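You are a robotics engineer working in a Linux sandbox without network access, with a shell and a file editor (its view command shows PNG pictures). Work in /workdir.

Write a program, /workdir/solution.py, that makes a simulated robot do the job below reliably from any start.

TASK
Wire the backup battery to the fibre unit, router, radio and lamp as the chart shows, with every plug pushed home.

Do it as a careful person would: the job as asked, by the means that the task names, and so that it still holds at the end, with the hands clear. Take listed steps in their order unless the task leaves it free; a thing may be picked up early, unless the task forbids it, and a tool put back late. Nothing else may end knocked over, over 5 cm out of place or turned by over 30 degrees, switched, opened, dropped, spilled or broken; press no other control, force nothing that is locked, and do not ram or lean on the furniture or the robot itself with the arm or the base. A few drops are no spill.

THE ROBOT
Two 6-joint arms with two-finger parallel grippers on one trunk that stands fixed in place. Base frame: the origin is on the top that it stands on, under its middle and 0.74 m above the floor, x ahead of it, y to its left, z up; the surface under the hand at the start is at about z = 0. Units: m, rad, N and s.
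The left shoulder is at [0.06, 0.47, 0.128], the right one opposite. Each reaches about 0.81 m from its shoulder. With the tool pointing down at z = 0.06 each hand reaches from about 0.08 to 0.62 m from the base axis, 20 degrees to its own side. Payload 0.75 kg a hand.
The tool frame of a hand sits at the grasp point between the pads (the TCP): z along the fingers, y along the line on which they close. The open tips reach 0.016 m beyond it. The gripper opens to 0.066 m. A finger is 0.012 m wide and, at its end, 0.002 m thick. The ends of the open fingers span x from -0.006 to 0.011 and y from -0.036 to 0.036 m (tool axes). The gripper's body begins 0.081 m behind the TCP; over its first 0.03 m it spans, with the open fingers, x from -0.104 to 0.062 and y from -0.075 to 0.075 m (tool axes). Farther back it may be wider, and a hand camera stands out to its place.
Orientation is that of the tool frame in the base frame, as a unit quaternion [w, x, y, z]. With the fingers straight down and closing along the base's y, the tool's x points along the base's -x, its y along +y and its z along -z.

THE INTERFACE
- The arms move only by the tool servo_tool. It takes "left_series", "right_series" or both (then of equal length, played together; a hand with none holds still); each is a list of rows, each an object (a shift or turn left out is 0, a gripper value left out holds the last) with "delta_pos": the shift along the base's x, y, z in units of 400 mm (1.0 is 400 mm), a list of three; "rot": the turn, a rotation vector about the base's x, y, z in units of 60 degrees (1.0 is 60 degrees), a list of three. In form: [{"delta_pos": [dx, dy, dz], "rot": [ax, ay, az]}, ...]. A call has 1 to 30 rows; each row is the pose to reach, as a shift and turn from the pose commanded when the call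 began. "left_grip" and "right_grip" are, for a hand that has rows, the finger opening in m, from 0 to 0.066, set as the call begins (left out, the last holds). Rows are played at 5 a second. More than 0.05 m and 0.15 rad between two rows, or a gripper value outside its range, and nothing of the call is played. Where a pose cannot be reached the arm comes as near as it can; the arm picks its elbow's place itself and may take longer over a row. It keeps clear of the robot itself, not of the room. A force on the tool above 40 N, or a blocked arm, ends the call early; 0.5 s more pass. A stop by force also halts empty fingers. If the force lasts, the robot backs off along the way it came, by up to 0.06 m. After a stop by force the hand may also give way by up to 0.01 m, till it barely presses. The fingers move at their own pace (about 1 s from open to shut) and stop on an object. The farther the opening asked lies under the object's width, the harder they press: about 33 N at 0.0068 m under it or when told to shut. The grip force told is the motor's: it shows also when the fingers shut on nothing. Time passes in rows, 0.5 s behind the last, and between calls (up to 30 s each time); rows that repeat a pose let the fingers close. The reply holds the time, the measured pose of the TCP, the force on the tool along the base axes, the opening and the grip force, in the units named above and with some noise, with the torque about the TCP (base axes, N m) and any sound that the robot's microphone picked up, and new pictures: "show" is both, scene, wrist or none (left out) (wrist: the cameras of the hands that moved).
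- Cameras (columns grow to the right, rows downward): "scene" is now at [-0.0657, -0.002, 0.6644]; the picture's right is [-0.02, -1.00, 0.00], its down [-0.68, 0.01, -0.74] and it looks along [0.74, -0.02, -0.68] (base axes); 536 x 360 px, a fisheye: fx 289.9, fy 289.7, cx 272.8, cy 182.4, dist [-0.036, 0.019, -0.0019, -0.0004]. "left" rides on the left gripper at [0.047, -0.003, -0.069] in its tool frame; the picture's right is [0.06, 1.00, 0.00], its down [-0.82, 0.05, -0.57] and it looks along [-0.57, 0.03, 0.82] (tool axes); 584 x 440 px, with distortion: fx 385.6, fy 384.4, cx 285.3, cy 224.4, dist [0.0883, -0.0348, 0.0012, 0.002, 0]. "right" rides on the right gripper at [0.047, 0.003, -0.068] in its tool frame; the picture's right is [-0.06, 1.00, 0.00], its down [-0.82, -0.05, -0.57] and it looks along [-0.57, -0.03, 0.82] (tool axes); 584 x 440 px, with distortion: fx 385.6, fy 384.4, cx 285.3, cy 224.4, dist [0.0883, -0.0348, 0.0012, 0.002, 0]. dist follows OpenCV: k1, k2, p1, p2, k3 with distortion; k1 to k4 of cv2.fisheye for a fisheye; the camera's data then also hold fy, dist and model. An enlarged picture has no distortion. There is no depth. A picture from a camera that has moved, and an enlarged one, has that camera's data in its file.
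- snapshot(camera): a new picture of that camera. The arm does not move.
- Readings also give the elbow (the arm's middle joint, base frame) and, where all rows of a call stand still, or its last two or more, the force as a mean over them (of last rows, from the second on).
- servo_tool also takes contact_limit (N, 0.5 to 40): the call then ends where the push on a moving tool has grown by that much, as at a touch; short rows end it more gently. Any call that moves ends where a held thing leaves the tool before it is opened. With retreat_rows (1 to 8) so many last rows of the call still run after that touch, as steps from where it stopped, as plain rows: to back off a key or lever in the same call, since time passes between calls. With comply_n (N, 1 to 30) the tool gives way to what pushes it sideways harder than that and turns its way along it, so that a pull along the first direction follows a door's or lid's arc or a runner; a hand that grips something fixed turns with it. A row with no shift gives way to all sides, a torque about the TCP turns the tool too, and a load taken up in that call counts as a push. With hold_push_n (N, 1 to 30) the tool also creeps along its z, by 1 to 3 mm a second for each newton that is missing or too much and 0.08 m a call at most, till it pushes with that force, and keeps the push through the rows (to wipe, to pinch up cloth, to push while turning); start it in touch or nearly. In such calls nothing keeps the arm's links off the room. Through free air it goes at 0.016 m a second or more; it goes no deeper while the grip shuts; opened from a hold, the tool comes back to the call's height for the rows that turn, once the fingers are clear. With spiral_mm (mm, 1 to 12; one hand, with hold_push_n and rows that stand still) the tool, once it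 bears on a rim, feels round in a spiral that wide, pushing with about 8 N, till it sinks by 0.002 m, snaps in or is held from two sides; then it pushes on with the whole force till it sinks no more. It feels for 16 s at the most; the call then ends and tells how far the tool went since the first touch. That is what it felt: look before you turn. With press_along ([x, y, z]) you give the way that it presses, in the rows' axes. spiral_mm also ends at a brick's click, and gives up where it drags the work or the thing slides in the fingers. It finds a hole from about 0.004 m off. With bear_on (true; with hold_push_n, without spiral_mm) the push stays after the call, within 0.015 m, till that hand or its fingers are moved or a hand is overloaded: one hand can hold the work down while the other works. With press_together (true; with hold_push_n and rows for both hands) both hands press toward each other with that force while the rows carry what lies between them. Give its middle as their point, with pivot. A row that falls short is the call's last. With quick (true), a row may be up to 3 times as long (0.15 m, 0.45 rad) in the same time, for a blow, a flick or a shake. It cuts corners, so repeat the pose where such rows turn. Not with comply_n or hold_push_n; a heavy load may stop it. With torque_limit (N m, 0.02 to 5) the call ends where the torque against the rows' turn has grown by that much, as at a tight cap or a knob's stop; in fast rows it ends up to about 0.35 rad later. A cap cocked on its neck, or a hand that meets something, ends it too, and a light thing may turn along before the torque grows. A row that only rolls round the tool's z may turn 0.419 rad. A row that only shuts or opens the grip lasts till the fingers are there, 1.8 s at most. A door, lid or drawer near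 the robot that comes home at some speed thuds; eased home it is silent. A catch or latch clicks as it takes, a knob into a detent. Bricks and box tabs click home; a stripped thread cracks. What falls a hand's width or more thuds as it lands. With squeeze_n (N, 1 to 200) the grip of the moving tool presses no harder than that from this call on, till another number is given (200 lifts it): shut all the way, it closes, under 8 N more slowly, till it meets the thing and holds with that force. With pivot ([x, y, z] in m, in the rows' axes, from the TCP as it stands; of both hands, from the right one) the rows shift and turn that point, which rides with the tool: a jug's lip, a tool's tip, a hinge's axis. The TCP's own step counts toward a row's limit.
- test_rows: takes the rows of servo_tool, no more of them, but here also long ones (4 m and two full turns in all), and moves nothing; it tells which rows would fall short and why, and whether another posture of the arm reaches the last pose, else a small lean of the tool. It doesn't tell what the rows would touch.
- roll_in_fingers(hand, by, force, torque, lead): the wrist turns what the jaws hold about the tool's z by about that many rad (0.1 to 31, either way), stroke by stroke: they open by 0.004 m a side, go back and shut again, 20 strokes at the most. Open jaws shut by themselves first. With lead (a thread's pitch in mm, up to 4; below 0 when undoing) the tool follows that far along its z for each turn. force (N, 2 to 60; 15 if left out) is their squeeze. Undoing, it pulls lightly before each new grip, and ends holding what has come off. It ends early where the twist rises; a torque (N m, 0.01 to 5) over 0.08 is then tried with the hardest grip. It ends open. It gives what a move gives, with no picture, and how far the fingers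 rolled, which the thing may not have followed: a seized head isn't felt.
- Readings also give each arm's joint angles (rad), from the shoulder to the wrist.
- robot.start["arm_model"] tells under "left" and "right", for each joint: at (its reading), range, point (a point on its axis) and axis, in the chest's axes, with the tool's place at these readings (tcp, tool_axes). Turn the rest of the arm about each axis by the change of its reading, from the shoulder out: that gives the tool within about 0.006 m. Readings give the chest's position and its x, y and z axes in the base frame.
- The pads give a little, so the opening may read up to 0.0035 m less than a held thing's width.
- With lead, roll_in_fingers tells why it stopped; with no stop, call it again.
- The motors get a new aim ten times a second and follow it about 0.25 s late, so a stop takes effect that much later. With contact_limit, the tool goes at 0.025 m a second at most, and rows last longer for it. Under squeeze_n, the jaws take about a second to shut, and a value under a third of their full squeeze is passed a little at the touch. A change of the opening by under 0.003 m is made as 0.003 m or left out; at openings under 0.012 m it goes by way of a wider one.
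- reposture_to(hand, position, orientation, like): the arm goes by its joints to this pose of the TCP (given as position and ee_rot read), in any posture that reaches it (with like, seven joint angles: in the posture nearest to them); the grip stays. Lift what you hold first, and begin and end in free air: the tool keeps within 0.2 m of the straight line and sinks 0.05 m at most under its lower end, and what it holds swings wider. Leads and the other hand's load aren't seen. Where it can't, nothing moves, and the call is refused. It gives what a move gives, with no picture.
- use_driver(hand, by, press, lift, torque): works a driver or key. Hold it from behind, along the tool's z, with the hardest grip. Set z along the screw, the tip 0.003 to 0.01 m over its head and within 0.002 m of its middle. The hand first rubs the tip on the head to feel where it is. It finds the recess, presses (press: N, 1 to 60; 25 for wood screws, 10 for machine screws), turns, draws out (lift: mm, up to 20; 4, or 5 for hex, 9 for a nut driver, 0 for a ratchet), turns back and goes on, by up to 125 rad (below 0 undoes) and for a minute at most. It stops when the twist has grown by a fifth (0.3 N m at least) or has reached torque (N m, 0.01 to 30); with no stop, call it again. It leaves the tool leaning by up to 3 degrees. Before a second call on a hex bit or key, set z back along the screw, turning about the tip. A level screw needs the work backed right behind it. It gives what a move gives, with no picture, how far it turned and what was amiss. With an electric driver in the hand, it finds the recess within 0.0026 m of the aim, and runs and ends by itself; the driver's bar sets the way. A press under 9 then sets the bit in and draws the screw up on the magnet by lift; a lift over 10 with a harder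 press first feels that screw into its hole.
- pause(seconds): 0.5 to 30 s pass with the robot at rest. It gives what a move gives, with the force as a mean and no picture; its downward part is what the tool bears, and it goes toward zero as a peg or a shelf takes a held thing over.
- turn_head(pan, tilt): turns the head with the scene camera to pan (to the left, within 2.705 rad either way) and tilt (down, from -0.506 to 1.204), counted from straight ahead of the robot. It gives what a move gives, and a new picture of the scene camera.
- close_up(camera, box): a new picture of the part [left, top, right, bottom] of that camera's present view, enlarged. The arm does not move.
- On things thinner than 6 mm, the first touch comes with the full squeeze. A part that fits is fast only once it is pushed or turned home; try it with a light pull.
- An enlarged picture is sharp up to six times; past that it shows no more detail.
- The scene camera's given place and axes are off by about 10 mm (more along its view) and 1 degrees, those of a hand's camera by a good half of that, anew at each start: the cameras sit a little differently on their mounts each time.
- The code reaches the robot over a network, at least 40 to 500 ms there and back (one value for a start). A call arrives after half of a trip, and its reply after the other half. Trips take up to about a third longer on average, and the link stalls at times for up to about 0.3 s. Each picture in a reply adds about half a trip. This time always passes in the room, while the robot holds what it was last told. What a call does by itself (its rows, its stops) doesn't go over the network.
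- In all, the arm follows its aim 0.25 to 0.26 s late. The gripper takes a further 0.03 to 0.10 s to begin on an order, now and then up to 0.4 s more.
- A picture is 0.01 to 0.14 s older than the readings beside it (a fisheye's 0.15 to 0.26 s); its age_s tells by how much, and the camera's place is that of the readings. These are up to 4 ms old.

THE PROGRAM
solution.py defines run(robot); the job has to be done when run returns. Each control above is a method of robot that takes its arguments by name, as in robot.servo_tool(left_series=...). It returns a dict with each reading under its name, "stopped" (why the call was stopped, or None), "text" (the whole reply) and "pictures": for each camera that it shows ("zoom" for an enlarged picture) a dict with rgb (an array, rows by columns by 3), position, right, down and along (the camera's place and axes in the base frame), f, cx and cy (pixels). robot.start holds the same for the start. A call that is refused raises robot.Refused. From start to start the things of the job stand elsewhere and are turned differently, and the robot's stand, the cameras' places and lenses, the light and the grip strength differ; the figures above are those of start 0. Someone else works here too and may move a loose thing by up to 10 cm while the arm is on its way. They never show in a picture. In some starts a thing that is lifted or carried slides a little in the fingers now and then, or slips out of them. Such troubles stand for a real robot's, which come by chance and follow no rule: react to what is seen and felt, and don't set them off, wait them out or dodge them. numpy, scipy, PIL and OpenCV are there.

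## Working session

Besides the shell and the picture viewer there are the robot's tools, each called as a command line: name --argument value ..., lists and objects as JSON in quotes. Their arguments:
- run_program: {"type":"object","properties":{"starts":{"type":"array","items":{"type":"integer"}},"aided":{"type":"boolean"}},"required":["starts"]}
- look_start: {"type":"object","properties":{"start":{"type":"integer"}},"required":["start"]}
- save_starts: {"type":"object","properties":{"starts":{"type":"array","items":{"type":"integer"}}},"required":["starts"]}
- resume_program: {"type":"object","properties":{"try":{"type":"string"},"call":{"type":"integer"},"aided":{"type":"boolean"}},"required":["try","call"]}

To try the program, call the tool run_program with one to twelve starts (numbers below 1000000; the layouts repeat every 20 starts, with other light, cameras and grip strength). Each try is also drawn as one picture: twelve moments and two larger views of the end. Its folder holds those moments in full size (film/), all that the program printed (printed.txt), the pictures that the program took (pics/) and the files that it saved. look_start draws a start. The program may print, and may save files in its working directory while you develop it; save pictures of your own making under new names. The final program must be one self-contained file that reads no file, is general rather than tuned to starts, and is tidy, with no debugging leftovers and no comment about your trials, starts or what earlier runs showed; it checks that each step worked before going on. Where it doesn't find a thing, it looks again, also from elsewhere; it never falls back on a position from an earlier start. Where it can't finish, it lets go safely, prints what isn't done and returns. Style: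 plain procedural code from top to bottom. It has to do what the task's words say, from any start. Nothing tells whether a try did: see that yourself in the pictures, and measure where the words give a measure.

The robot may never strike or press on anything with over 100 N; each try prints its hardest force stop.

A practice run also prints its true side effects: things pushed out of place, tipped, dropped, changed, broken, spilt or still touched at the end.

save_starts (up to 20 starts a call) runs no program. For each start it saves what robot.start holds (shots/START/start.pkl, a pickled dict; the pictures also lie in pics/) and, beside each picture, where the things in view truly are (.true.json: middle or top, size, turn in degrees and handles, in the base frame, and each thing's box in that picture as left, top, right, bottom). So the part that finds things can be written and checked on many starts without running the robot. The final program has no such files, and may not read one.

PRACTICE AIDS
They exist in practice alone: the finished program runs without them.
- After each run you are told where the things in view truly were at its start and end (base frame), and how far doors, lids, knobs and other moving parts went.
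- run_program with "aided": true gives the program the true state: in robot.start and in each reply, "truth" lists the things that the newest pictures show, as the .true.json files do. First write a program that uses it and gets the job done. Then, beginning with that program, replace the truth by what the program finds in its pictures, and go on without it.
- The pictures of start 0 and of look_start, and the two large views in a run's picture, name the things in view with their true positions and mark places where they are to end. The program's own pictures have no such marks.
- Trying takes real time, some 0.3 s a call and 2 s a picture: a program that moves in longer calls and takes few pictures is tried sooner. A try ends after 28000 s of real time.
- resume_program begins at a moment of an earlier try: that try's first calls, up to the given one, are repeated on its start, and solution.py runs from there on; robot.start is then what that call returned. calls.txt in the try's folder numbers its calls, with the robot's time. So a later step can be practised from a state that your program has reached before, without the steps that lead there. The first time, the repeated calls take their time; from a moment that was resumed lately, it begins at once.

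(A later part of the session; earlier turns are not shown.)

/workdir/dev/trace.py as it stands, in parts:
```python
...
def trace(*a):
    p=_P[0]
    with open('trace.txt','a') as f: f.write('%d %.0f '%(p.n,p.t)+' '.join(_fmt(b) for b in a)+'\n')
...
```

View /workdir/view/m.png

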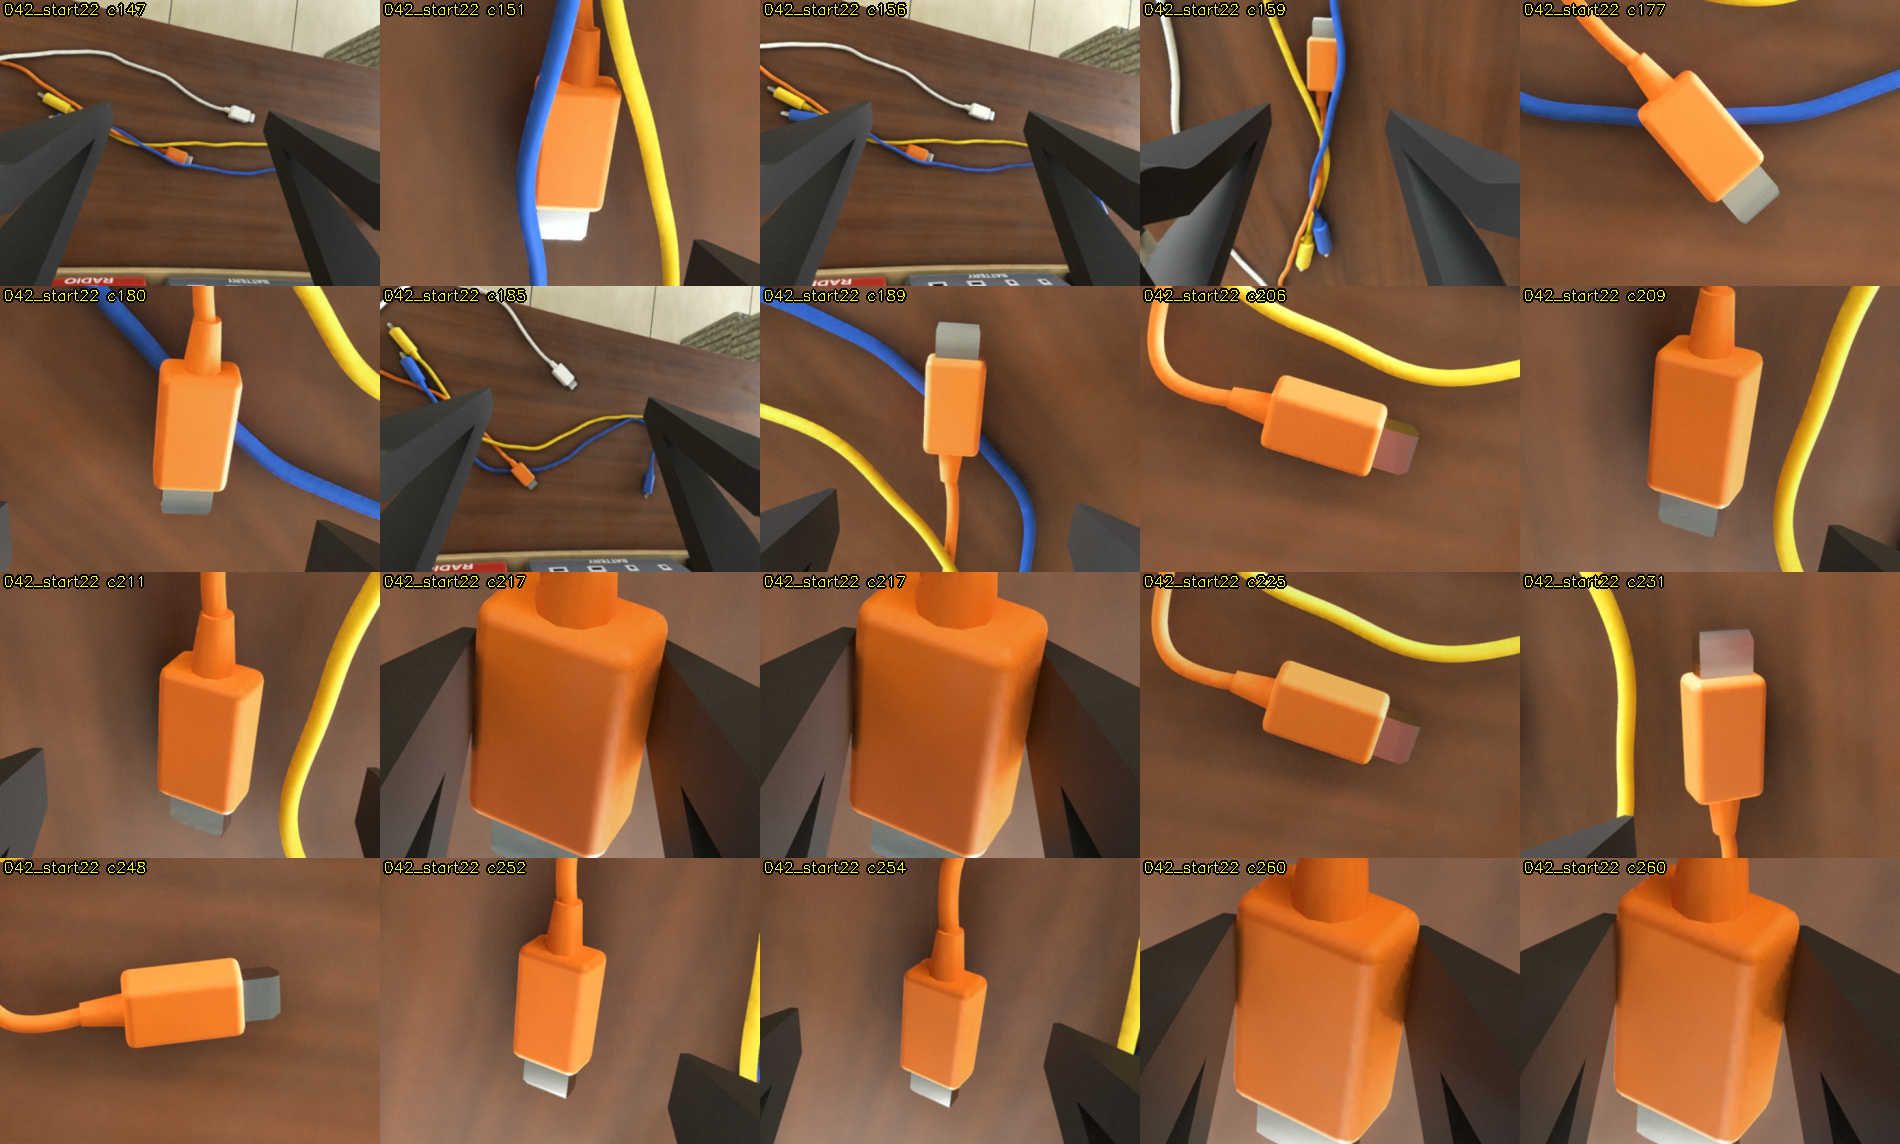

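```bash
cd /workdir; ls runs/*/truth.txt | tr '\n' ' '; cat runs/042_start23/printed.txt | tail -30 | cut -c1-300; python3 - <<'E'
import glob,re
import numpy as np
rows=[]
for d in sorted(glob.glob('runs/03[4-9]*')+glob.glob('runs/04*')):
    try: L=open(d+'/trace.txt').read().split('\n')
    except: continue
    for i,l in enumerate(L):
        if ' pick ' in l and (' flat ' in l or ' small ' in l):
            prev=[m for m in L[max(0,i-3):i+3] if 'recognise' in m][-2:]
            held=[m for m in L[i:i+6] if ' held ' in m][:1]
            t=[re.search(r'recognise \w+ \w+ (\S+) (\S+).*tilt \[(\S+) (\S+)\]',m).groups() for m in prev]
            print(d[5:],l.split()[0],l.split()[4],re.search(r"'facing': (\d+)",l).group(1),[(a[0],a[1][:4],a[3]) for a in t],held[0].split(' held ')[1] if held else '')
E
```

```text
runs/038_start20/truth.txt runs/039_start20/truth.txt runs/040_start20/truth.txt Setback: the yellow plug lies out of reach
Setback: the yellow plug lies out of reach
Setback: the yellow plug lies out of reach
Setback: the yellow plug lies out of reach
Setback: the yellow plug lies out of reach
Setback: the yellow plug lies out of reach
Setback: the yellow plug lies out of reach
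Setback: the yellow plug lies out of reach
Setback: the yellow plug lies out of reach
Setback: the yellow plug lies out of reach
Setback: the yellow plug lies out of reach
Setback: the yellow plug lies out of reach
Setback: the yellow plug lies out of reach
Setback: the yellow plug lies out of reach
Setback: the yellow plug lies out of reach
Setback: the yellow plug lies out of reach
Setback: the yellow plug lies out of reach
Setback: the yellow plug lies out of reach
Setback: the yellow plug lies out of reach
Setback: the yellow plug lies out of reach
Setback: the yellow plug lies out of reach
Setback: the yellow plug lies out of reach
Setback: the yellow plug lies out of reach
Setback: the yellow plug lies out of reach
Setback: the yellow plug lies out of reach
Setback: the yellow plug lies out of reach
Setback: the yellow plug lies out of reach
Setback: the yellow plug lies out of reach
Setback: the yellow plug lies out of reach
Not done: the plugs of USB B, USB A, 9 V, 12 V, router, fibre unit, radio, lamp
034_start2 69 small 0 [('1.542', '0.89', '4.372'), ('1.519', '0.84', '0.6625')] 
034_start2 133 flat 0 [('1.501', '0.83', '-1.398'), ('1.576', '0.90', '-1.216')] 
034_start2 158 flat 0 [('1.155', '0.92', '-4.391'), ('1.538', '0.89', '3.826')] 
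034_start2 179 flat 0 [('1.477', '0.83', '-2.152'), ('1.516', '0.87', '-2.411')] 
034_start2 200 flat 0 [('1.496', '0.93', '-15.56'), ('1.442', '0.89', '-26.33')] 
034_start2 218 flat 180 [('1.444', '0.92', '2.184'), ('1.585', '0.97', '-10.23')] 
034_start2 226 flat 0 [('1.477', '0.85', '-11.29'), ('1.445', '0.82', '-10.78')] 
034_start2 244 flat 180 [('1.471', '0.98', '-18.45'), ('1.522', '0.98', '-14.85')] 
034_start2 258 flat 0 [('0.9521', '0.72', '-1.744'), ('1.173', '0.73', '47.82')] 
034_start2 277 flat 180 [('1.625', '0.98', '-4.643'), ('1.633', '0.98', '-3.209')] 0.9618 [-2.521 -0.020 12.81] [-25.14 -0.2208 16.95] [1.029 10.38 0.4086] 0.016
034_start2 710 small 0 [('1.414', '0.87', '-40.28'), ('1.528', '0.92', '4.243')] 
034_start2 730 small 180 [('1.221', '0.98', '2.064'), ('1.224', '0.98', '2.367')] 0.9585 [0.5409 0.100 15.6] [-17.94 0.2381 24.47] [-1.991 25.65 0.053] 0.016
034_start2 863 flat 180 [('1.161', '0.71', '-7.417'), ('1.23', '0.66', '-7.183')] 
034_start2 883 flat 0 [('1.164', '0.62', '-13.68'), ('1.21', '0.68', '-13.11')] 
034_start2 903 flat 180 [('1.583', '0.93', '2.898'), ('1.619', '0.93', '3.253')] 
034_start2 928 flat 0 [('1.287', '0.82', '-17.24'), ('1.267', '0.82', '-17.55')] 
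034_start2 949 flat 0 [('1.289', '0.82', '-14.12'), ('1.29', '0.82', '-14.83')] 
034_start2 971 flat 0 [('1.343', '0.83', '-2.735'), ('1.356', '0.82', '-3.043')] 
034_start2 992 flat 0 [('1.265', '0.82', '-16.19'), ('1.273', '0.83', '-16.43')] 
034_start2 1056 flat 0 [('1.26', '0.82', '-16.24'), ('1.269', '0.82', '-16.8')] 
034_start2 1077 flat 0 [('1.256', '0.82', '-16.75'), ('1.25', '0.82', '-17.18')] 
034_start2 1138 flat 0 [('1.233', '0.83', '-13.12'), ('1.284', '0.82', '-14.15')] 
034_start2 1159 flat 0 [('1.294', '0.82', '-14.48'), ('1.295', '0.82', '-14.37')] 
034_start2 1180 flat 0 [('1.301', '0.82', '-13.11'), ('1.309', '0.83', '-13.83')] 
034_start2 1203 flat 0 [('1.489', '0.84', '7.526'), ('1.362', '0.82', '-0.038')] 
034_start2 1223 flat 180 [('1.485', '0.96', '-13.17'), ('1.512', '0.97', '-13.55')] 0.9243 [-0.034 -0.005 12.29] [-22.92 0.021 14.56] [21.33 5.576 -1.118] 0.018
034_start3 68 small 0 [('1.547', '0.88', '3.389'), ('1.535', '0.93', '2.246')] 
034_start3 134 flat 180 [('1.406', '0.81', '-4.078'), ('1.585', '0.94', '-2.175')] 
034_start3 142 flat 0 [('1.518', '0.85', '-3.934'), ('1.492', '0.82', '-3.486')] 
034_start3 160 flat 180 [('1.618', '0.98', '1.351'), ('1.609', '0.98', '1.556')] 0.9647 [1.195 0.1449 12.33] [-20.98 -0.2055 18.42] [-1.926 15.34 1.143] 0.016
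034_start3 218 flat 0 [('1.526', '0.94', '-3.281'), ('1.524', '0.94', '-2.891')] 
034_start3 239 flat 180 [('1.358', '0.98', '1.842'), ('1.628', '0.98', '1.836')] 0.9606 [0.1922 0.2707 18.02] [-22.22 0.1819 23.17] [-1.573 12.93 0.4014] 0.016
034_start3 545 small 0 [('1.242', '0.99', '2.778'), ('1.625', '0.96', '3.892')] 
034_start3 564 small 180 [('0.9652', '0.98', '3.579'), ('1.23', '0.99', '3.7')] 0.8304 [1.538 0.3668 16.74] [-16.8 0.4877 25.91] [-3.768 26.56 0.5391] 0.016
034_start4 67 small 0 [('1.555', '0.89', '-0.4371'), ('1.604', '0.94', '-0.9958')] 
034_start4 129 flat 180 [('1.584', '0.95', '2.589'), ('1.584', '0.95', '2.682')] 0.9112 [-2.532 0.1294 15.37] [-24.47 0.323 22.29] [-2.026 17.51 -0.1777] 0.016
034_start4 187 flat 0 [('1.613', '0.93', '0.9329'), ('1.515', '0.86', '1.317')] 
034_start4 209 flat 180 [('1.627', '0.99', '-3.343'), ('1.621', '0.98', '-3.001')] 0.9469 [-3.78 0.023 13.65] [-26.1 -0.015 19.18] [0.673 13.92 0.015] 0.016
034_start4 517 small 0 [('1.547', '0.88', '-1.604'), ('1.6', '0.95', '-1.554')] 
034_start4 536 small 180 [('1.214', '0.98', '-5.974'), ('1.203', '0.98', '-5.824')] 0.9582 [-1.295 0.1136 14.87] [-19.87 0.2815 23.54] [-0.8815 25.02 -0.2887] 0.016
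034_start5 66 small 0 [('1.286', '0.99', '0.1805'), ('1.581', '0.89', '-0.5797')] 
034_start5 126 flat 0 [('1.489', '0.81', '-1.034'), ('1.494', '0.83', '0.5385')] 
034_start5 148 flat 0 [('1.364', '0.83', '1.982'), ('1.384', '0.82', '1.692')] 
034_start5 170 flat 180 [('1.642', '0.98', '-0.084'), ('1.647', '0.98', '-0.3829')] 0.9578 [-1.431 0.067 13.73] [-24.16 0.2572 17.26] [-1.374 8.855 -0.3701] 0.016
034_start5 245 flat 0 [('1.638', '0.98', '-0.1883'), ('1.628', '0.98', '-0.1971')] 
034_start5 264 flat 180 [('1.586', '0.98', '1.763'), ('1.61', '0.98', '1.234')] 0.9289 [-3.325 0.22 12.39] [-26.17 0.4687 15.03] [-0.8687 6.611 -0.571] 0.016
035_start2 71 small 0 [('1.527', '0.88', '3.549'), ('1.609', '0.97', '3.014')] 
035_start2 135 flat 0 [('1.568', '0.89', '-0.9814'), ('1.635', '0.95', '-1.381')] 
035_start2 164 flat 0 [('1.255', '0.93', '47.3'), ('1.255', '0.89', '-65.85')] 
035_start2 187 flat 0 [('1.365', '0.85', '86.29'), ('1.279', '0.77', '86.58')] 
035_start2 211 flat 0 [('1.28', '0.90', '-82.11'), ('1.129', '0.86', '84.28')] 
035_start2 235 flat 0 [('1.286', '0.76', '86.3'), ('1.305', '0.80', '86.6')] 
035_start2 258 flat 0 [('1.361', '0.84', '88.53'), ('1.237', '0.77', '89.73')] 
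035_start2 282 flat 0 [('1.319', '0.93', '86.53'), ('1.344', '0.82', '87.52')] 
035_start2 306 flat 0 [('1.238', '0.83', '-2.256'), ('0.9805', '0.82', '-1.941')] 
035_start2 329 flat 0 [('1.64', '0.98', '3.054'), ('1.481', '0.83', '3.278')] 
035_start2 348 flat 180 [('1.633', '0.98', '3.742'), ('1.632', '0.98', '3.721')] 0.9542 [-1.768 0.052 13.16] [-24.42 0.028 17.12] [-0.1535 9.934 0.074] 0.016
035_start2 858 small 0 [('1.514', '0.86', '0.7146'), ('1.534', '0.86', '1.97')] 
035_start2 881 small 0 [('1.459', '0.88', '28.4'), ('1.527', '0.98', '27.82')] 
035_start2 903 small 0 [('1.456', '0.88', '28.78'), ('1.515', '0.97', '28.47')] 
035_start2 925 small 0 [('1.448', '0.88', '28.45'), ('1.433', '0.88', '27.91')] 
035_start2 947 small 0 [('1.452', '0.88', '28.15'), ('1.463', '0.90', '27.82')] 
035_start2 966 small 180 [('0.8916', '0.98', '27.85'), ('1.146', '0.98', '27.74')] 0.9578 [0.4557 0.085 16.99] [-18 0.022 25.92] [-2.483 25.83 0.7516] 0.016
035_start5 67 small 0 [('1.276', '0.99', '-0.4306'), ('1.582', '0.89', '-0.044')] 
035_start5 130 flat 0 [('1.51', '0.83', '0.4316'), ('1.504', '0.83', '0.9374')] 
035_start5 152 flat 180 [('1.3', '0.97', '-0.5269'), ('1.373', '0.98', '-0.2904')] 0.9246 [-1.441 -0.049 10.99] [-24.11 -0.1057 14.88] [-0.155 9.728 0.1557] 0.016
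035_start5 229 flat 0 [('1.629', '0.98', '-0.4318'), ('1.644', '0.99', '-0.305')] 
035_start5 249 flat 180 [('1.635', '0.98', '1.804'), ('1.638', '0.98', '1.137')] 0.9275 [-3.14 0.1535 12.17] [-25.74 0.2923 16.43] [0.5536 10.68 -0.3997] 0.016
035_start5 571 small 0 [('1.266', '0.99', '-0.4144'), ('1.181', '0.90', '0.034')] 
035_start5 591 small 180 [('1.26', '0.98', '-0.7461'), ('1.226', '0.98', '-0.7267')] 0.9681 [-1.484 0.005 15.18] [-20.02 0.095 23.94] [-0.086 25.31 -0.2422] 0.016
035_start6 68 small 0 [('1.556', '0.88', '-0.009'), ('1.535', '0.88', '-0.4428')] 
035_start6 138 flat 0 [('1.105', '0.92', '-5.728'), ('1.464', '0.80', '1.773')] 
035_start6 160 flat 180 [('1.368', '0.94', '-23.05'), ('1.488', '0.92', '-26.35')] 
035_start6 169 flat 0 [('1.421', '0.78', '-7.392'), ('1.231', '0.81', '-24.6')] 
035_start6 188 flat 180 [('1.352', '0.98', '-0.4345'), ('1.29', '0.98', '-0.5209')] 0.9559 [-1.092 -0.051 12.02] [-23.48 -0.083 17.3] [0.1324 13.28 0.066] 0.016
035_start6 244 flat 180 [('1.207', '0.64', '1.205'), ('1.043', '0.80', '0.5685')] 
035_start6 263 flat 180 [('1.623', '0.98', '0.034'), ('1.609', '0.98', '0.086')] 0.972 [-0.1808 0.009 14.87] [-22.22 0.2991 21.43] [0.223 16.56 -0.7661] 0.016
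035_start6 628 small 0 [('1.555', '0.88', '-0.2487'), ('1.561', '0.88', '-0.2032')] 
035_start6 648 small 180 [('1.201', '0.98', '-0.4574'), ('1.194', '0.98', '-0.6267')] 0.96 [-0.3707 -0.035 14.8] [-18.89 0.008 23.6] [0.43 25.42 -0.2188] 0.016
035_start6 780 flat 0 [('1.65', '0.98', '-2.549'), ('1.631', '0.98', '0.092')] 
035_start6 799 flat 180 [('1.628', '0.98', '0.3793'), ('1.632', '0.98', '0.2981')] 0.9661 [-1.519 0.006 16.62] [-23.51 0.152 23.35] [-0.025 17.04 -0.3651] 0.016
035_start7 69 small 0 [('1.562', '0.88', '1.617'), ('1.563', '0.88', '1.824')] 
035_start7 137 flat 0 [('1.44', '0.91', '24.44'), ('1.118', '0.87', '-4.162')] 
035_start7 169 flat 0 [('1.486', '0.82', '0.7879'), ('1.48', '0.83', '1.915')] 
035_start7 188 flat 180 [('1.678', '0.98', '0.7941'), ('1.641', '0.98', '0.9107')] 0.9456 [-0.728 -0.1115 12.03] [-23.17 -0.1952 17.05] [0.1743 12.6 0.1909] 0.016
035_start7 240 flat 180 [('1.3', '0.96', '-1.425'), ('1.473', '0.84', '-2.691')] 0.583 [0.7964 0.1695 15.55] [-22.04 1.02 18.16] [-1.314 6.539 -2.049] 0.016
035_start7 579 small 0 [('1.267', '0.98', '0.1734'), ('1.191', '0.91', '1.228')] 
035_start7 600 small 180 [('1.262', '0.98', '1.656'), ('1.241', '0.98', '1.183')] 0.9735 [-2.827 -0.056 14.95] [-21.75 0.062 22.83] [3.135 22.57 -0.9658] 0.016
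035_start8 68 small 0 [('1.562', '0.88', '-0.091'), ('1.563', '0.90', '-0.3361')] 
035_start8 132 flat 180 [('1.586', '0.94', '0.4154'), ('1.6', '0.95', '0.5122')] 0.9348 [-1.013 -0.1633 19.98] [-23.37 -0.1154 25.37] [0.592 13.55 -0.1909] 0.016
035_start8 160 flat 0 [('1.251', '0.97', '-1.403'), ('1.504', '0.83', '1.524')] 
035_start8 179 flat 180 [('1.64', '0.98', '0.4909'), ('1.637', '0.98', '0.7413')] 0.962 [-1.23 -0.1455 12.53] [-23.23 -0.2609 19.25] [0.4908 16.98 0.2184] 0.016
035_start8 231 flat 180 [('1.315', '0.92', '0.6482'), ('1.503', '0.84', '-0.034')] 0.7361 [0.1265 -0.1195 17.92] [-21.79 -0.042 24.91] [-0.048 17.68 -0.1896] 0.016
035_start8 602 small 0 [('1.564', '0.88', '0.1254'), ('1.574', '0.89', '-0.5685')] 
035_start8 623 small 180 [('1.238', '0.98', '0.5095'), ('1.232', '0.98', '0.2316')] 0.9567 [-2.319 -0.1125 16.09] [-20.87 -0.090 24.82] [-0.100 25.21 -0.043] 0.016
035_start9 70 small 0 [('1.557', '0.89', '-0.7458'), ('1.579', '0.94', '-0.5883')] 
035_start9 140 flat 180 [('1.621', '0.95', '0.1911'), ('1.6', '0.95', '0.227')] 0.9388 [0.3903 -0.032 21.85] [-21.54 -0.2221 28.78] [0.6995 17.53 0.3726] 0.016
035_start9 167 flat 180 [('1.414', '0.87', '2.104'), ('1.488', '0.92', '1.71')] 
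035_start9 189 flat 0 [('1.284', '0.89', '0.5746'), ('1.466', '0.83', '0.9014')] 
035_start9 208 flat 180 [('1.571', '0.98', '-4.31'), ('1.385', '0.86', '2.202')] 
035_start9 218 flat 0 [('1.535', '0.95', '-7.056'), ('1.475', '0.83', '1.897')] 
035_start9 240 flat 0 [('1.469', '0.91', '-11.75'), ('1.045', '0.79', '-10.78')] 
035_start9 261 flat 0 [('1.331', '0.95', '1.434'), ('1.485', '0.83', '0.9348')] 
035_start9 281 flat 180 [('1.534', '0.83', '0.1303'), ('1.483', '0.84', '-0.100')] thing left the tool; the commanded pose is now the measured one
035_start9 302 flat 0 [('1.567', '0.96', '12.34'), ('1.601', '0.96', '-3.751')] 
035_start9 321 flat 180 [('1.103', '0.71', '18.04'), ('1.603', '0.97', '1.93')] 0.9662 [-2.075 0.1077 14.74] [-24.14 0.3674 21.21] [-0.011 16.34 -0.6542] 0.016
035_start9 632 small 0 [('1.557', '0.88', '0.4247'), ('1.556', '0.88', '-0.1929')] 
035_start9 653 small 180 [('1.232', '0.98', '2.442'), ('1.235', '0.98', '2.238')] 0.9651 [-0.8804 0.066 15.93] [-19.68 0.1987 24.1] [-0.074 23.48 -0.3669] 0.016
035_start9 755 flat 180 [('1.635', '0.98', '1.979'), ('1.606', '0.98', '2.024')] 0.8677 [-1.195 -0.062 21.52] [-23.58 0.201 26.79] [-0.2994 13.26 -0.6272] 0.016
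036_start20 120 small 0 [('1.26', '0.98', '-1.499'), ('1.566', '0.88', '-2.264')] 
036_start21 132 small 0 [('1.577', '0.88', '-0.3899'), ('1.571', '0.90', '-0.6936')] 
036_start22 125 small 0 [('1.533', '0.88', '3.357'), ('1.59', '0.95', '2.808')] 
036_start23 127 small 0 [('1.545', '0.88', '3.398'), ('1.531', '0.88', '2.496')] 
036_start24 132 small 0 [('1.535', '0.88', '-0.2965'), ('1.532', '0.88', '-1.122')] 
036_start25 124 small 0 [('1.279', '0.99', '-1.154'), ('1.562', '0.88', '-0.8319')] 
036_start26 122 small 0 [('1.565', '0.89', '-0.5607'), ('1.578', '0.90', '-0.7108')] 
036_start27 120 small 0 [('1.57', '0.88', '1.315'), ('1.577', '0.88', '1.87')] 
036_start28 122 small 0 [('1.292', '0.86', '-45.17'), ('1.65', '0.97', '-0.8659')] 
036_start29 123 small 0 [('1.176', '0.90', '-2.394'), ('1.619', '0.94', '-1.828')] 
038_start20 149 flat 0 [('1.174', '0.84', '87.99'), ('1.202', '0.84', '88.12')] 
038_start20 172 flat 0 [('1.338', '0.92', '84.55'), ('1.218', '0.83', '85.92')] 
038_start20 196 flat 0 [('1.436', '0.98', '85.37'), ('1.358', '0.90', '85.5')] 
038_start20 219 flat 0 [('1.272', '0.90', '86.11'), ('1.237', '0.89', '85.99')] 
038_start20 241 flat 180 [('1.553', '0.97', '85.73'), ('1.435', '0.89', '83.9')] 
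038_start20 266 small 0 [('1.465', '0.94', '86.01'), ('1.275', '0.89', '87.32')] 
038_start20 289 small 0 [('1.041', '0.88', '86.08'), ('1.286', '0.86', '86.8')] 
038_start20 313 small 0 [('1.476', '0.95', '85.49'), ('1.066', '0.90', '88.38')] 
038_start20 336 small 0 [('1.351', '0.95', '87.15'), ('1.318', '0.93', '87.41')] 
038_start20 359 small 0 [('1.483', '0.94', '86.08'), ('1.342', '0.89', '87.6')] 
039_start20 357 flat 180 [('1.573', '0.99', '2.259'), ('1.419', '0.76', '12.16')] 
039_start20 367 flat 0 [('1.443', '0.87', '22.95')] 
039_start20 385 flat 0 [('1.564', '0.99', '1.915'), ('1.519', '0.90', '10.02')] 
039_start20 395 flat 0 [('1.4', '0.81', '-46.8'), ('1.351', '0.84', '0.8988')] 
040_start20 149 flat 0 [('1.212', '0.88', '87.37'), ('1.17', '0.87', '87.86')] 
040_start20 178 flat 0 [('1.2', '0.89', '85.96'), ('1.212', '0.89', '85.89')] 
040_start20 202 flat 0 [('1.233', '0.88', '87.05'), ('1.054', '0.86', '87.11')] 
040_start20 223 flat 0 [('1.27', '0.89', '-70.74'), ('0.9039', '0.39', '-1.636')] 
040_start20 250 flat 0 [('1.308', '0.90', '88.45'), ('1.103', '0.88', '88.04')] 
040_start20 274 small 0 [('1.046', '0.93', '87.52'), ('1.003', '0.89', '87.26')] 
040_start20 298 small 0 [('1.327', '0.96', '85.22'), ('1.301', '0.92', '87.68')] 
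040_start20 324 small 180 [('0.9072', '0.81', '-69.06'), ('0.9582', '0.90', '88.25')] 
040_start20 347 small 180 [('1.132', '0.97', '-42.28'), ('1.031', '0.97', '-42.33')] 
040_start20 369 small 0 [('1.418', '0.92', '-40.77'), ('1.404', '0.94', '-41.14')] 
041_start20 124 small 0 [('1.248', '0.98', '-1'), ('1.563', '0.89', '-2.044')] 
041_start21 135 small 0 [('1.57', '0.88', '-0.9671'), ('1.594', '0.92', '-0.6383')] 
041_start22 128 small 0 [('1.531', '0.88', '4.028'), ('1.55', '0.86', '1.458')] 
041_start23 130 small 0 [('1.54', '0.88', '3.359'), ('1.514', '0.88', '2.295')] 
041_start24 135 small 0 [('1.548', '0.88', '-0.4249'), ('1.537', '0.88', '-1.125')] 
041_start25 126 small 0 [('1.275', '0.98', '-0.8268'), ('1.562', '0.88', '-0.6471')] 
041_start26 125 small 0 [('1.564', '0.89', '-0.4596'), ('1.522', '0.88', '-0.8155')] 
041_start27 124 small 0 [('1.547', '0.88', '2.792'), ('1.492', '0.90', '-8.259')] 
041_start28 125 small 0 [('1.497', '0.90', '-8.338'), ('1.58', '0.90', '-0.7133')] 
041_start29 126 small 0 [('1.27', '0.84', '-14.78'), ('1.544', '0.95', '-1.609')] 
042_start20 123 small 0 [('1.159', '0.88', '-1.33'), ('1.566', '0.88', '-1.921')] 
042_start20 147 flat 180 [('1.642', '0.98', '2.195'), ('1.642', '0.99', '1.577')] 0.9732 [-1.044 0.1408 16.51] [-23 0.4552 23.36] [-1.258 17.34 -0.6034] 0.016
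042_start20 203 flat 0 [('0.922', '0.70', '7.963'), ('1.065', '0.75', '2.092')] 
042_start20 226 flat 180 [('1.639', '0.98', '1.143'), ('1.645', '0.99', '1.319')] 0.9674 [-1.407 0.1125 14.67] [-24.06 0.4303 18.66] [-0.9291 9.979 -0.7148] 0.016
042_start20 616 small 0 [('1.159', '0.89', '-2.119'), ('1.581', '0.93', '-2.18')] 
042_start20 636 small 180 [('1.217', '0.98', '0.9367'), ('1.235', '0.98', '0.7484')] 0.9615 [-2.451 0.016 14.43] [-20.94 0.042 23.29] [-1.018 25.59 0.1544] 0.016
042_start21 135 small 0 [('1.577', '0.89', '0.3046'), ('1.574', '0.91', '-0.8222')] 
042_start21 158 flat 180 [('1.598', '0.98', '5.207'), ('1.466', '0.92', '1.098')] 
042_start21 167 flat 0 [('1.521', '0.83', '-0.911'), ('1.527', '0.83', '-0.3812')] 
042_start21 187 flat 180 [('1.376', '0.73', '1.468'), ('1.518', '0.92', '1.268')] 0.9644 [1.595 0.039 13.48] [-19.58 -0.3115 22.45] [-0.042 22.98 0.9044] 0.016
042_start21 238 flat 180 [('1.642', '0.98', '0.7308'), ('1.64', '0.98', '1.206')] 0.9697 [-0.8146 0.1902 15.12] [-22.79 0.4882 21.89] [-1.122 17.13 -0.5848] 0.016
042_start21 605 small 0 [('1.575', '0.89', '-0.379'), ('1.619', '0.97', '-0.036')] 
042_start21 625 small 180 [('1.089', '0.98', '18.92'), ('1.081', '0.97', '18.74')] 0.9735 [-1.292 0.1408 16.6] [-19.83 0.083 25.36] [-18.24 25.04 4.257] 0.018
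042_start22 128 small 0 [('1.527', '0.88', '4.011'), ('1.546', '0.87', '0.8454')] 
042_start22 151 flat 180 [('1.311', '0.83', '2.589'), ('1.261', '0.79', '-7.337')] 
042_start22 160 flat 0 [('1.264', '0.79', '1.474'), ('1.177', '0.67', '-4.224')] 
042_start22 180 flat 180 [('1.628', '0.98', '-0.025'), ('1.62', '0.98', '-1.751')] 
042_start22 189 flat 0 [('1.471', '0.83', '-1.95'), ('1.479', '0.83', '-1.481')] 
042_start22 209 flat 180 [('1.482', '0.97', '26.38'), ('1.364', '0.97', '25.85')] 0.4611 [4.134 -0.3817 5.319] [-16.77 -0.7386 14.9] [-3.184 24.6 1.612] 0.019
042_start22 231 flat 0 [('1.2', '0.86', '24.38'), ('1.156', '0.85', '23.38')] 
042_start22 252 flat 180 [('1.414', '0.97', '22.57'), ('1.4', '0.97', '22.82')] 0.4723 [1.841 -0.2522 7.955] [-19.11 0.3457 17.42] [-6.067 24.37 -0.2266] 0.019
042_start22 274 flat 0 [('1.236', '0.83', '20.77'), ('1.258', '0.83', '21.33')] 
042_start22 294 flat 180 [('1.579', '0.98', '9.941'), ('1.563', '0.98', '9.008')] 0.9465 [0.323 0.1141 13.91] [-22.57 0.026 16.14] [-2.916 5.559 0.3612] 0.016
042_start22 320 flat 0 [('1.301', '0.75', '2.435'), ('1.601', '0.98', '-1.75')] 
042_start22 350 flat 0 [('1.279', '0.82', '0.4815'), ('1.285', '0.81', '-1.571')] 
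042_start22 373 flat 180 [('1.362', '0.99', '3.243'), ('1.595', '0.98', '3.5')] 0.9463 [-2.238 0.054 11.77] [-24.94 0.137 15.47] [-0.4041 9.258 -0.1742] 0.016
042_start22 866 small 0 [('1.523', '0.88', '5.939'), ('1.505', '0.89', '5.217')] 
042_start22 886 small 180 [('1.218', '0.98', '1.031'), ('1.218', '0.98', '1.404')] 0.9582 [-0.2425 0.1193 16.58] [-18.76 0.2365 25.38] [-1.273 25.4 -0.051] 0.016
042_start22 1013 flat 0 [('1.437', '0.87', '-9.648'), ('1.404', '0.80', '-0.723')] 
042_start22 1035 flat 180 [('1.274', '0.96', '39.99'), ('1.274', '0.94', '39.99')] 
042_start22 1054 flat 0 [('1.221', '0.85', '37.67'), ('1.21', '0.86', '37.8')] 
042_start22 1115 flat 0 [('1.2', '0.89', '58.48'), ('1.254', '0.89', '57.13')] 
042_start22 1147 flat 0 [('1.158', '0.88', '58.46'), ('1.152', '0.87', '58.44')] 
042_start22 1168 flat 180 [('1.299', '0.98', '-11.6'), ('1.248', '0.98', '-11.05')] 0.7771 [0.7591 -0.055 13.88] [-22.12 -0.1128 16.22] [4.312 5.849 -0.077] 0.016
042_start22 1330 flat 0 [('1.152', '0.98', '-7.96'), ('1.439', '0.82', '1.083')] 
042_start22 1352 flat 180 [('1.586', '0.98', '0.5934'), ('1.599', '0.98', '0.2948')] 
042_start22 1361 flat 0 [('1.597', '0.97', '-1.394'), ('1.461', '0.83', '0.4347')] 
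042_start23 130 small 0 [('1.538', '0.88', '3.419'), ('1.503', '0.87', '1.826')] 
042_start23 154 flat 180 [('1.597', '0.98', '-2.568'), ('1.604', '0.98', '-2.217')] 0.9523 [0.5228 0.069 13.91] [-21.39 0.2125 20.9] [0.3536 17.71 -0.4191] 0.016
042_start23 205 flat 180 [('0.9326', '0.65', '12.82'), ('1.484', '0.95', '-2.492')] 0.8889 [-4.013 -0.056 16.62] [-26.26 -0.3828 22.44] [2.916 14.67 0.4471] 0.016
042_start23 385 flat 180 [('1.627', '0.98', '-1.168'), ('1.631', '0.98', '-1.073')] 
042_start23 407 flat 0 [('1.177', '0.98', '70.04'), ('1.133', '0.86', '-68.27')] 
042_start23 431 flat 0 [('1.196', '0.92', '-3.457'), ('1.458', '0.80', '2.343')] 
042_start23 455 flat 0 [('1.148', '0.90', '43.18'), ('1.176', '0.93', '43.21')] 
042_start23 485 flat 180 [('1.528', '0.98', '-0.2005'), ('1.557', '0.98', '-0.2358')] 0.9557 [0.6125 0.047 15.42] [-20.19 0.1273 25.23] [0.4696 25.27 -0.3117] 0.016
042_start23 1056 small 0 [('1.234', '0.99', '5.971'), ('1.548', '0.94', '4.733')] 
042_start23 1076 small 180 [('1.218', '0.98', '3.832'), ('1.194', '0.98', '3.757')] 0.9573 [1.137 0.084 15.52] [-17.32 0.2282 24.44] [-0.2795 25.79 -0.3527] 0.016
042_start24 135 small 0 [('1.548', '0.88', '-0.4124'), ('1.537', '0.88', '-1.262')] 
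042_start24 159 flat 180 [('1.597', '0.96', '2.959'), ('1.551', '0.95', '3.424')] 0.8435 [-4.952 -0.1721 24.16] [-27.6 -0.5153 28.17] [0.4844 10.05 0.8169] 0.015
042_start24 188 flat 0 [('1.233', '0.98', '-4.691'), ('1.438', '0.90', '8.545')] 
042_start24 208 flat 180 [('1.317', '0.91', '-2.382'), ('1.397', '0.94', '-3.291')] 0.8626 [-12.32 -1.234 19.66] [-35.18 -3.725 20.02] [-1.155 0.8448 6.226] 0.016
042_start24 236 flat 0 [('1.191', '0.97', '-9.303'), ('1.168', '0.92', '-1.843')] 
042_start24 256 flat 180 [('1.629', '0.98', '-0.2271'), ('1.48', '0.89', '-0.6234')] 0.736 [-5.391 -0.5755 23.73] [-26.16 -2.009 33.5] [2.922 25.25 3.038] 0.016
042_start24 284 flat 0 [('1.356', '0.76', '3.361'), ('1.232', '0.98', '-1.61')] 
042_start24 294 flat 0 [('1.589', '0.98', '-9.214'), ('1.626', '0.98', '3.101')] 
042_start24 314 flat 180 [('1.365', '0.93', '-1.902'), ('1.376', '0.93', '-3.263')] 0.869 [-10.58 0.2145 26.54] [-32.49 -0.6887 33.48] [3.312 17.62 1.774] 0.016
042_start24 342 flat 0 [('1.237', '0.98', '-3.131'), ('1.53', '0.93', '6.264')] 
042_start24 362 flat 180 [('1.624', '0.98', '0.1372'), ('1.36', '0.89', '-0.4806')] 0.7444 [-4.335 -0.5816 23.84] [-24.95 -1.883 33.95] [4.06 26.22 2.417] 0.016
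042_start24 391 flat 0 [('1.227', '0.98', '-0.2191'), ('1.621', '0.98', '-1.714')] 
042_start24 408 flat 180 [('1.622', '0.98', '0.177'), ('1.536', '0.89', '0.005')] 
042_start24 427 flat 0 [('1.252', '0.99', '0.8588'), ('1.628', '0.98', '-1.28')] 
042_start24 447 flat 180 [('1.621', '0.98', '1.068'), ('1.623', '0.98', '1.133')] 0.9613 [-5.641 0.040 18.75] [-28.1 -0.074 23.7] [-0.5333 12.41 0.3453] 0.016
042_start24 859 small 0 [('1.532', '0.88', '-0.7446'), ('1.531', '0.87', '0.3928')] 
042_start24 880 small 180 [('1.116', '0.98', '17'), ('1.128', '0.98', '17.68')] 0.9323 [-4.812 0.1892 23.77] [-23.43 0.1602 32.35] [-1.518 24.73 0.4165] 0.016
042_start24 908 small 0 [('1.183', '0.98', '10.25'), ('1.462', '0.91', '11.68')] 
042_start24 928 small 180 [('1.064', '0.97', '20.95'), ('1.086', '0.98', '22.03')] 0.9886 [-5.236 -0.087 16.41] [-23.91 -0.1873 24.87] [-21.57 24.04 4.949] 0.018
042_start24 1233 flat 0 [('1.247', '0.98', '-2.028'), ('1.484', '0.93', '-13.3')] 
042_start24 1253 flat 180 [('1.566', '0.94', '2.184'), ('1.582', '0.96', '2.878')] 0.9657 [-6.486 0.3234 18.64] [-28.51 0.6551 25.26] [-2.7 16.75 -0.441] 0.016
042_start25 139 small 0 [('1.18', '0.89', '-0.5917'), ('1.57', '0.90', '-0.7965')] 
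042_start25 162 flat 180 [('1.586', '0.98', '4.512'), ('1.615', '0.98', '3.2')] 
042_start25 171 flat 0 [('1.624', '0.98', '0.6493'), ('1.563', '0.90', '2.397')] 
042_start25 191 flat 180 [('1.384', '0.92', '3.568'), ('1.448', '0.86', '3.288')] 
042_start25 200 flat 0 [('1.635', '0.98', '-1.049'), ('1.573', '0.95', '0.9899')] 
042_start25 220 flat 180 [('1.683', '0.98', '0.5165'), ('1.655', '0.98', '0.4805')] 0.9622 [-1.971 0.028 14.84] [-24.8 -0.2024 17.63] [-0.2729 6.948 0.5911] 0.016
042_start25 298 flat 0 [('1.534', '0.90', '0.934'), ('1.097', '0.75', '15.56')] 
042_start25 319 flat 180 [('1.459', '0.98', '1.221'), ('1.519', '0.98', '0.5367')] 0.9235 [-2.346 0.2483 14.44] [-25.03 0.3449 18.25] [-0.9541 9.549 -0.162] 0.016
042_start25 959 small 0 [('1.155', '0.89', '-1.112'), ('1.166', '0.88', '-0.2386')] 
042_start25 979 small 180 [('1.261', '0.98', '3.798'), ('1.219', '0.98', '3.487')] 0.9636 [-0.078 0.080 15.64] [-18.54 0.039 24.55] [-0.3172 25.76 0.191] 0.016
042_start26 125 small 0 [('1.524', '0.93', '3.373'), ('1.527', '0.89', '-0.8921')] 
042_start26 148 flat 180 [('1.599', '0.95', '1.323'), ('1.616', '0.96', '0.965')] 0.8678 [-1.458 0.2127 14.98] [-23.48 0.3437 21.62] [-0.7041 16.76 -0.2274] 0.016
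042_start26 203 flat 0 [('1.647', '0.98', '-1.29'), ('1.641', '0.98', '1.532')] 
042_start26 223 flat 180 [('1.65', '0.98', '0.1915'), ('1.645', '0.99', '0.3945')] 0.8912 [-1.474 0.1966 15.47] [-23.46 0.3016 22.23] [-0.4608 17.1 -0.1962] 0.016
042_start26 557 small 0 [('1.559', '0.88', '-0.5136'), ('1.562', '0.91', '-1.002')] 
042_start26 577 small 180 [('1.188', '0.99', '4.499'), ('1.21', '0.98', '4.207')] 0.9405 [-1.335 0.1979 15.42] [-19.79 0.3318 24.34] [-1.752 25.8 0.014] 0.016
042_start27 127 small 0 [('1.548', '0.88', '2.876'), ('1.549', '0.88', '1.807')] 
042_start27 150 flat 180 [('1.621', '0.98', '-2.185'), ('1.623', '0.97', '-1.179')] 0.9296 [0.4728 -0.1192 14.74] [-21.56 -0.5582 21.34] [0.6671 16.68 1.012] 0.016
042_start27 207 flat 180 [('1.456', '0.97', '28.16'), ('1.24', '0.81', '-0.2731')] 
042_start27 217 flat 0 [('1.388', '0.89', '-29.79'), ('1.632', '0.98', '-0.9396')] 
042_start27 237 flat 180 [('1.642', '0.98', '-0.7287'), ('1.628', '0.98', '-0.3734')] 0.9689 [-0.2072 -0.062 13.13] [-22.16 -0.327 19.98] [0.3339 17.32 0.6185] 0.016
042_start27 603 small 0 [('1.518', '0.86', '0.1718'), ('1.486', '0.88', '2.663')] 
042_start27 624 small 180 [('1.17', '0.98', '9.9'), ('1.151', '0.98', '10')] 0.963 [0.7721 -0.1141 15.84] [-17.68 -0.538 24.75] [0.3367 25.78 1.149] 0.016
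042_start28 125 small 0 [('1.179', '0.88', '-0.708'), ('1.581', '0.88', '-0.5227')] 
042_start28 153 flat 180 [('1.631', '0.98', '0.4524'), ('1.61', '0.98', '0.7662')] 0.939 [-2.135 0.013 14.66] [-24.13 -0.098 21.4] [-0.8332 17.02 0.4058] 0.016
042_start28 207 flat 180 [('1.632', '0.98', '1.123'), ('1.624', '0.98', '1.242')] 0.9668 [-1.267 0.029 13.69] [-23.21 0.034 20.59] [-0.8917 17.45 0.126] 0.016
042_start28 524 small 0 [('1.157', '0.88', '-0.7488'), ('1.541', '0.88', '-0.6473')] 
042_start28 544 small 180 [('1.195', '0.98', '10.13'), ('1.161', '0.98', '9.896')] 0.962 [-0.8922 -0.004 16.4] [-19.43 -0.1144 25.16] [-0.4089 25.29 0.4095] 0.016
042_start29 126 small 0 [('1.218', '0.86', '1.348'), ('1.548', '0.88', '-1.824')] 
042_start29 287 flat 180 [('1.499', '0.84', '0.017'), ('1.465', '0.84', '0.2435')] 0.7385 [-2.198 0.2334 14.13] [-24.06 0.9063 21.24] [-0.4346 18.02 -1.636] 0.016
042_start29 715 small 180 [('1.507', '0.98', '1.468'), ('0.904', '0.82', '1.964')] 
042_start29 724 small 0 [('1.451', '0.90', '0.5225'), ('1.46', '0.92', '0.6253')] 
042_start29 744 small 180 [('1.17', '0.98', '11.59'), ('1.183', '0.98', '11.23')] 0.9692 [-0.032 0.1089 14.92] [-19.13 0.5027 22.37] [0.081 21.3 -1.142] 0.016
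042_start29 851 flat 0 [('1.423', '0.94', '-0.4549'), ('1.392', '0.99', '-1.132')] 
```

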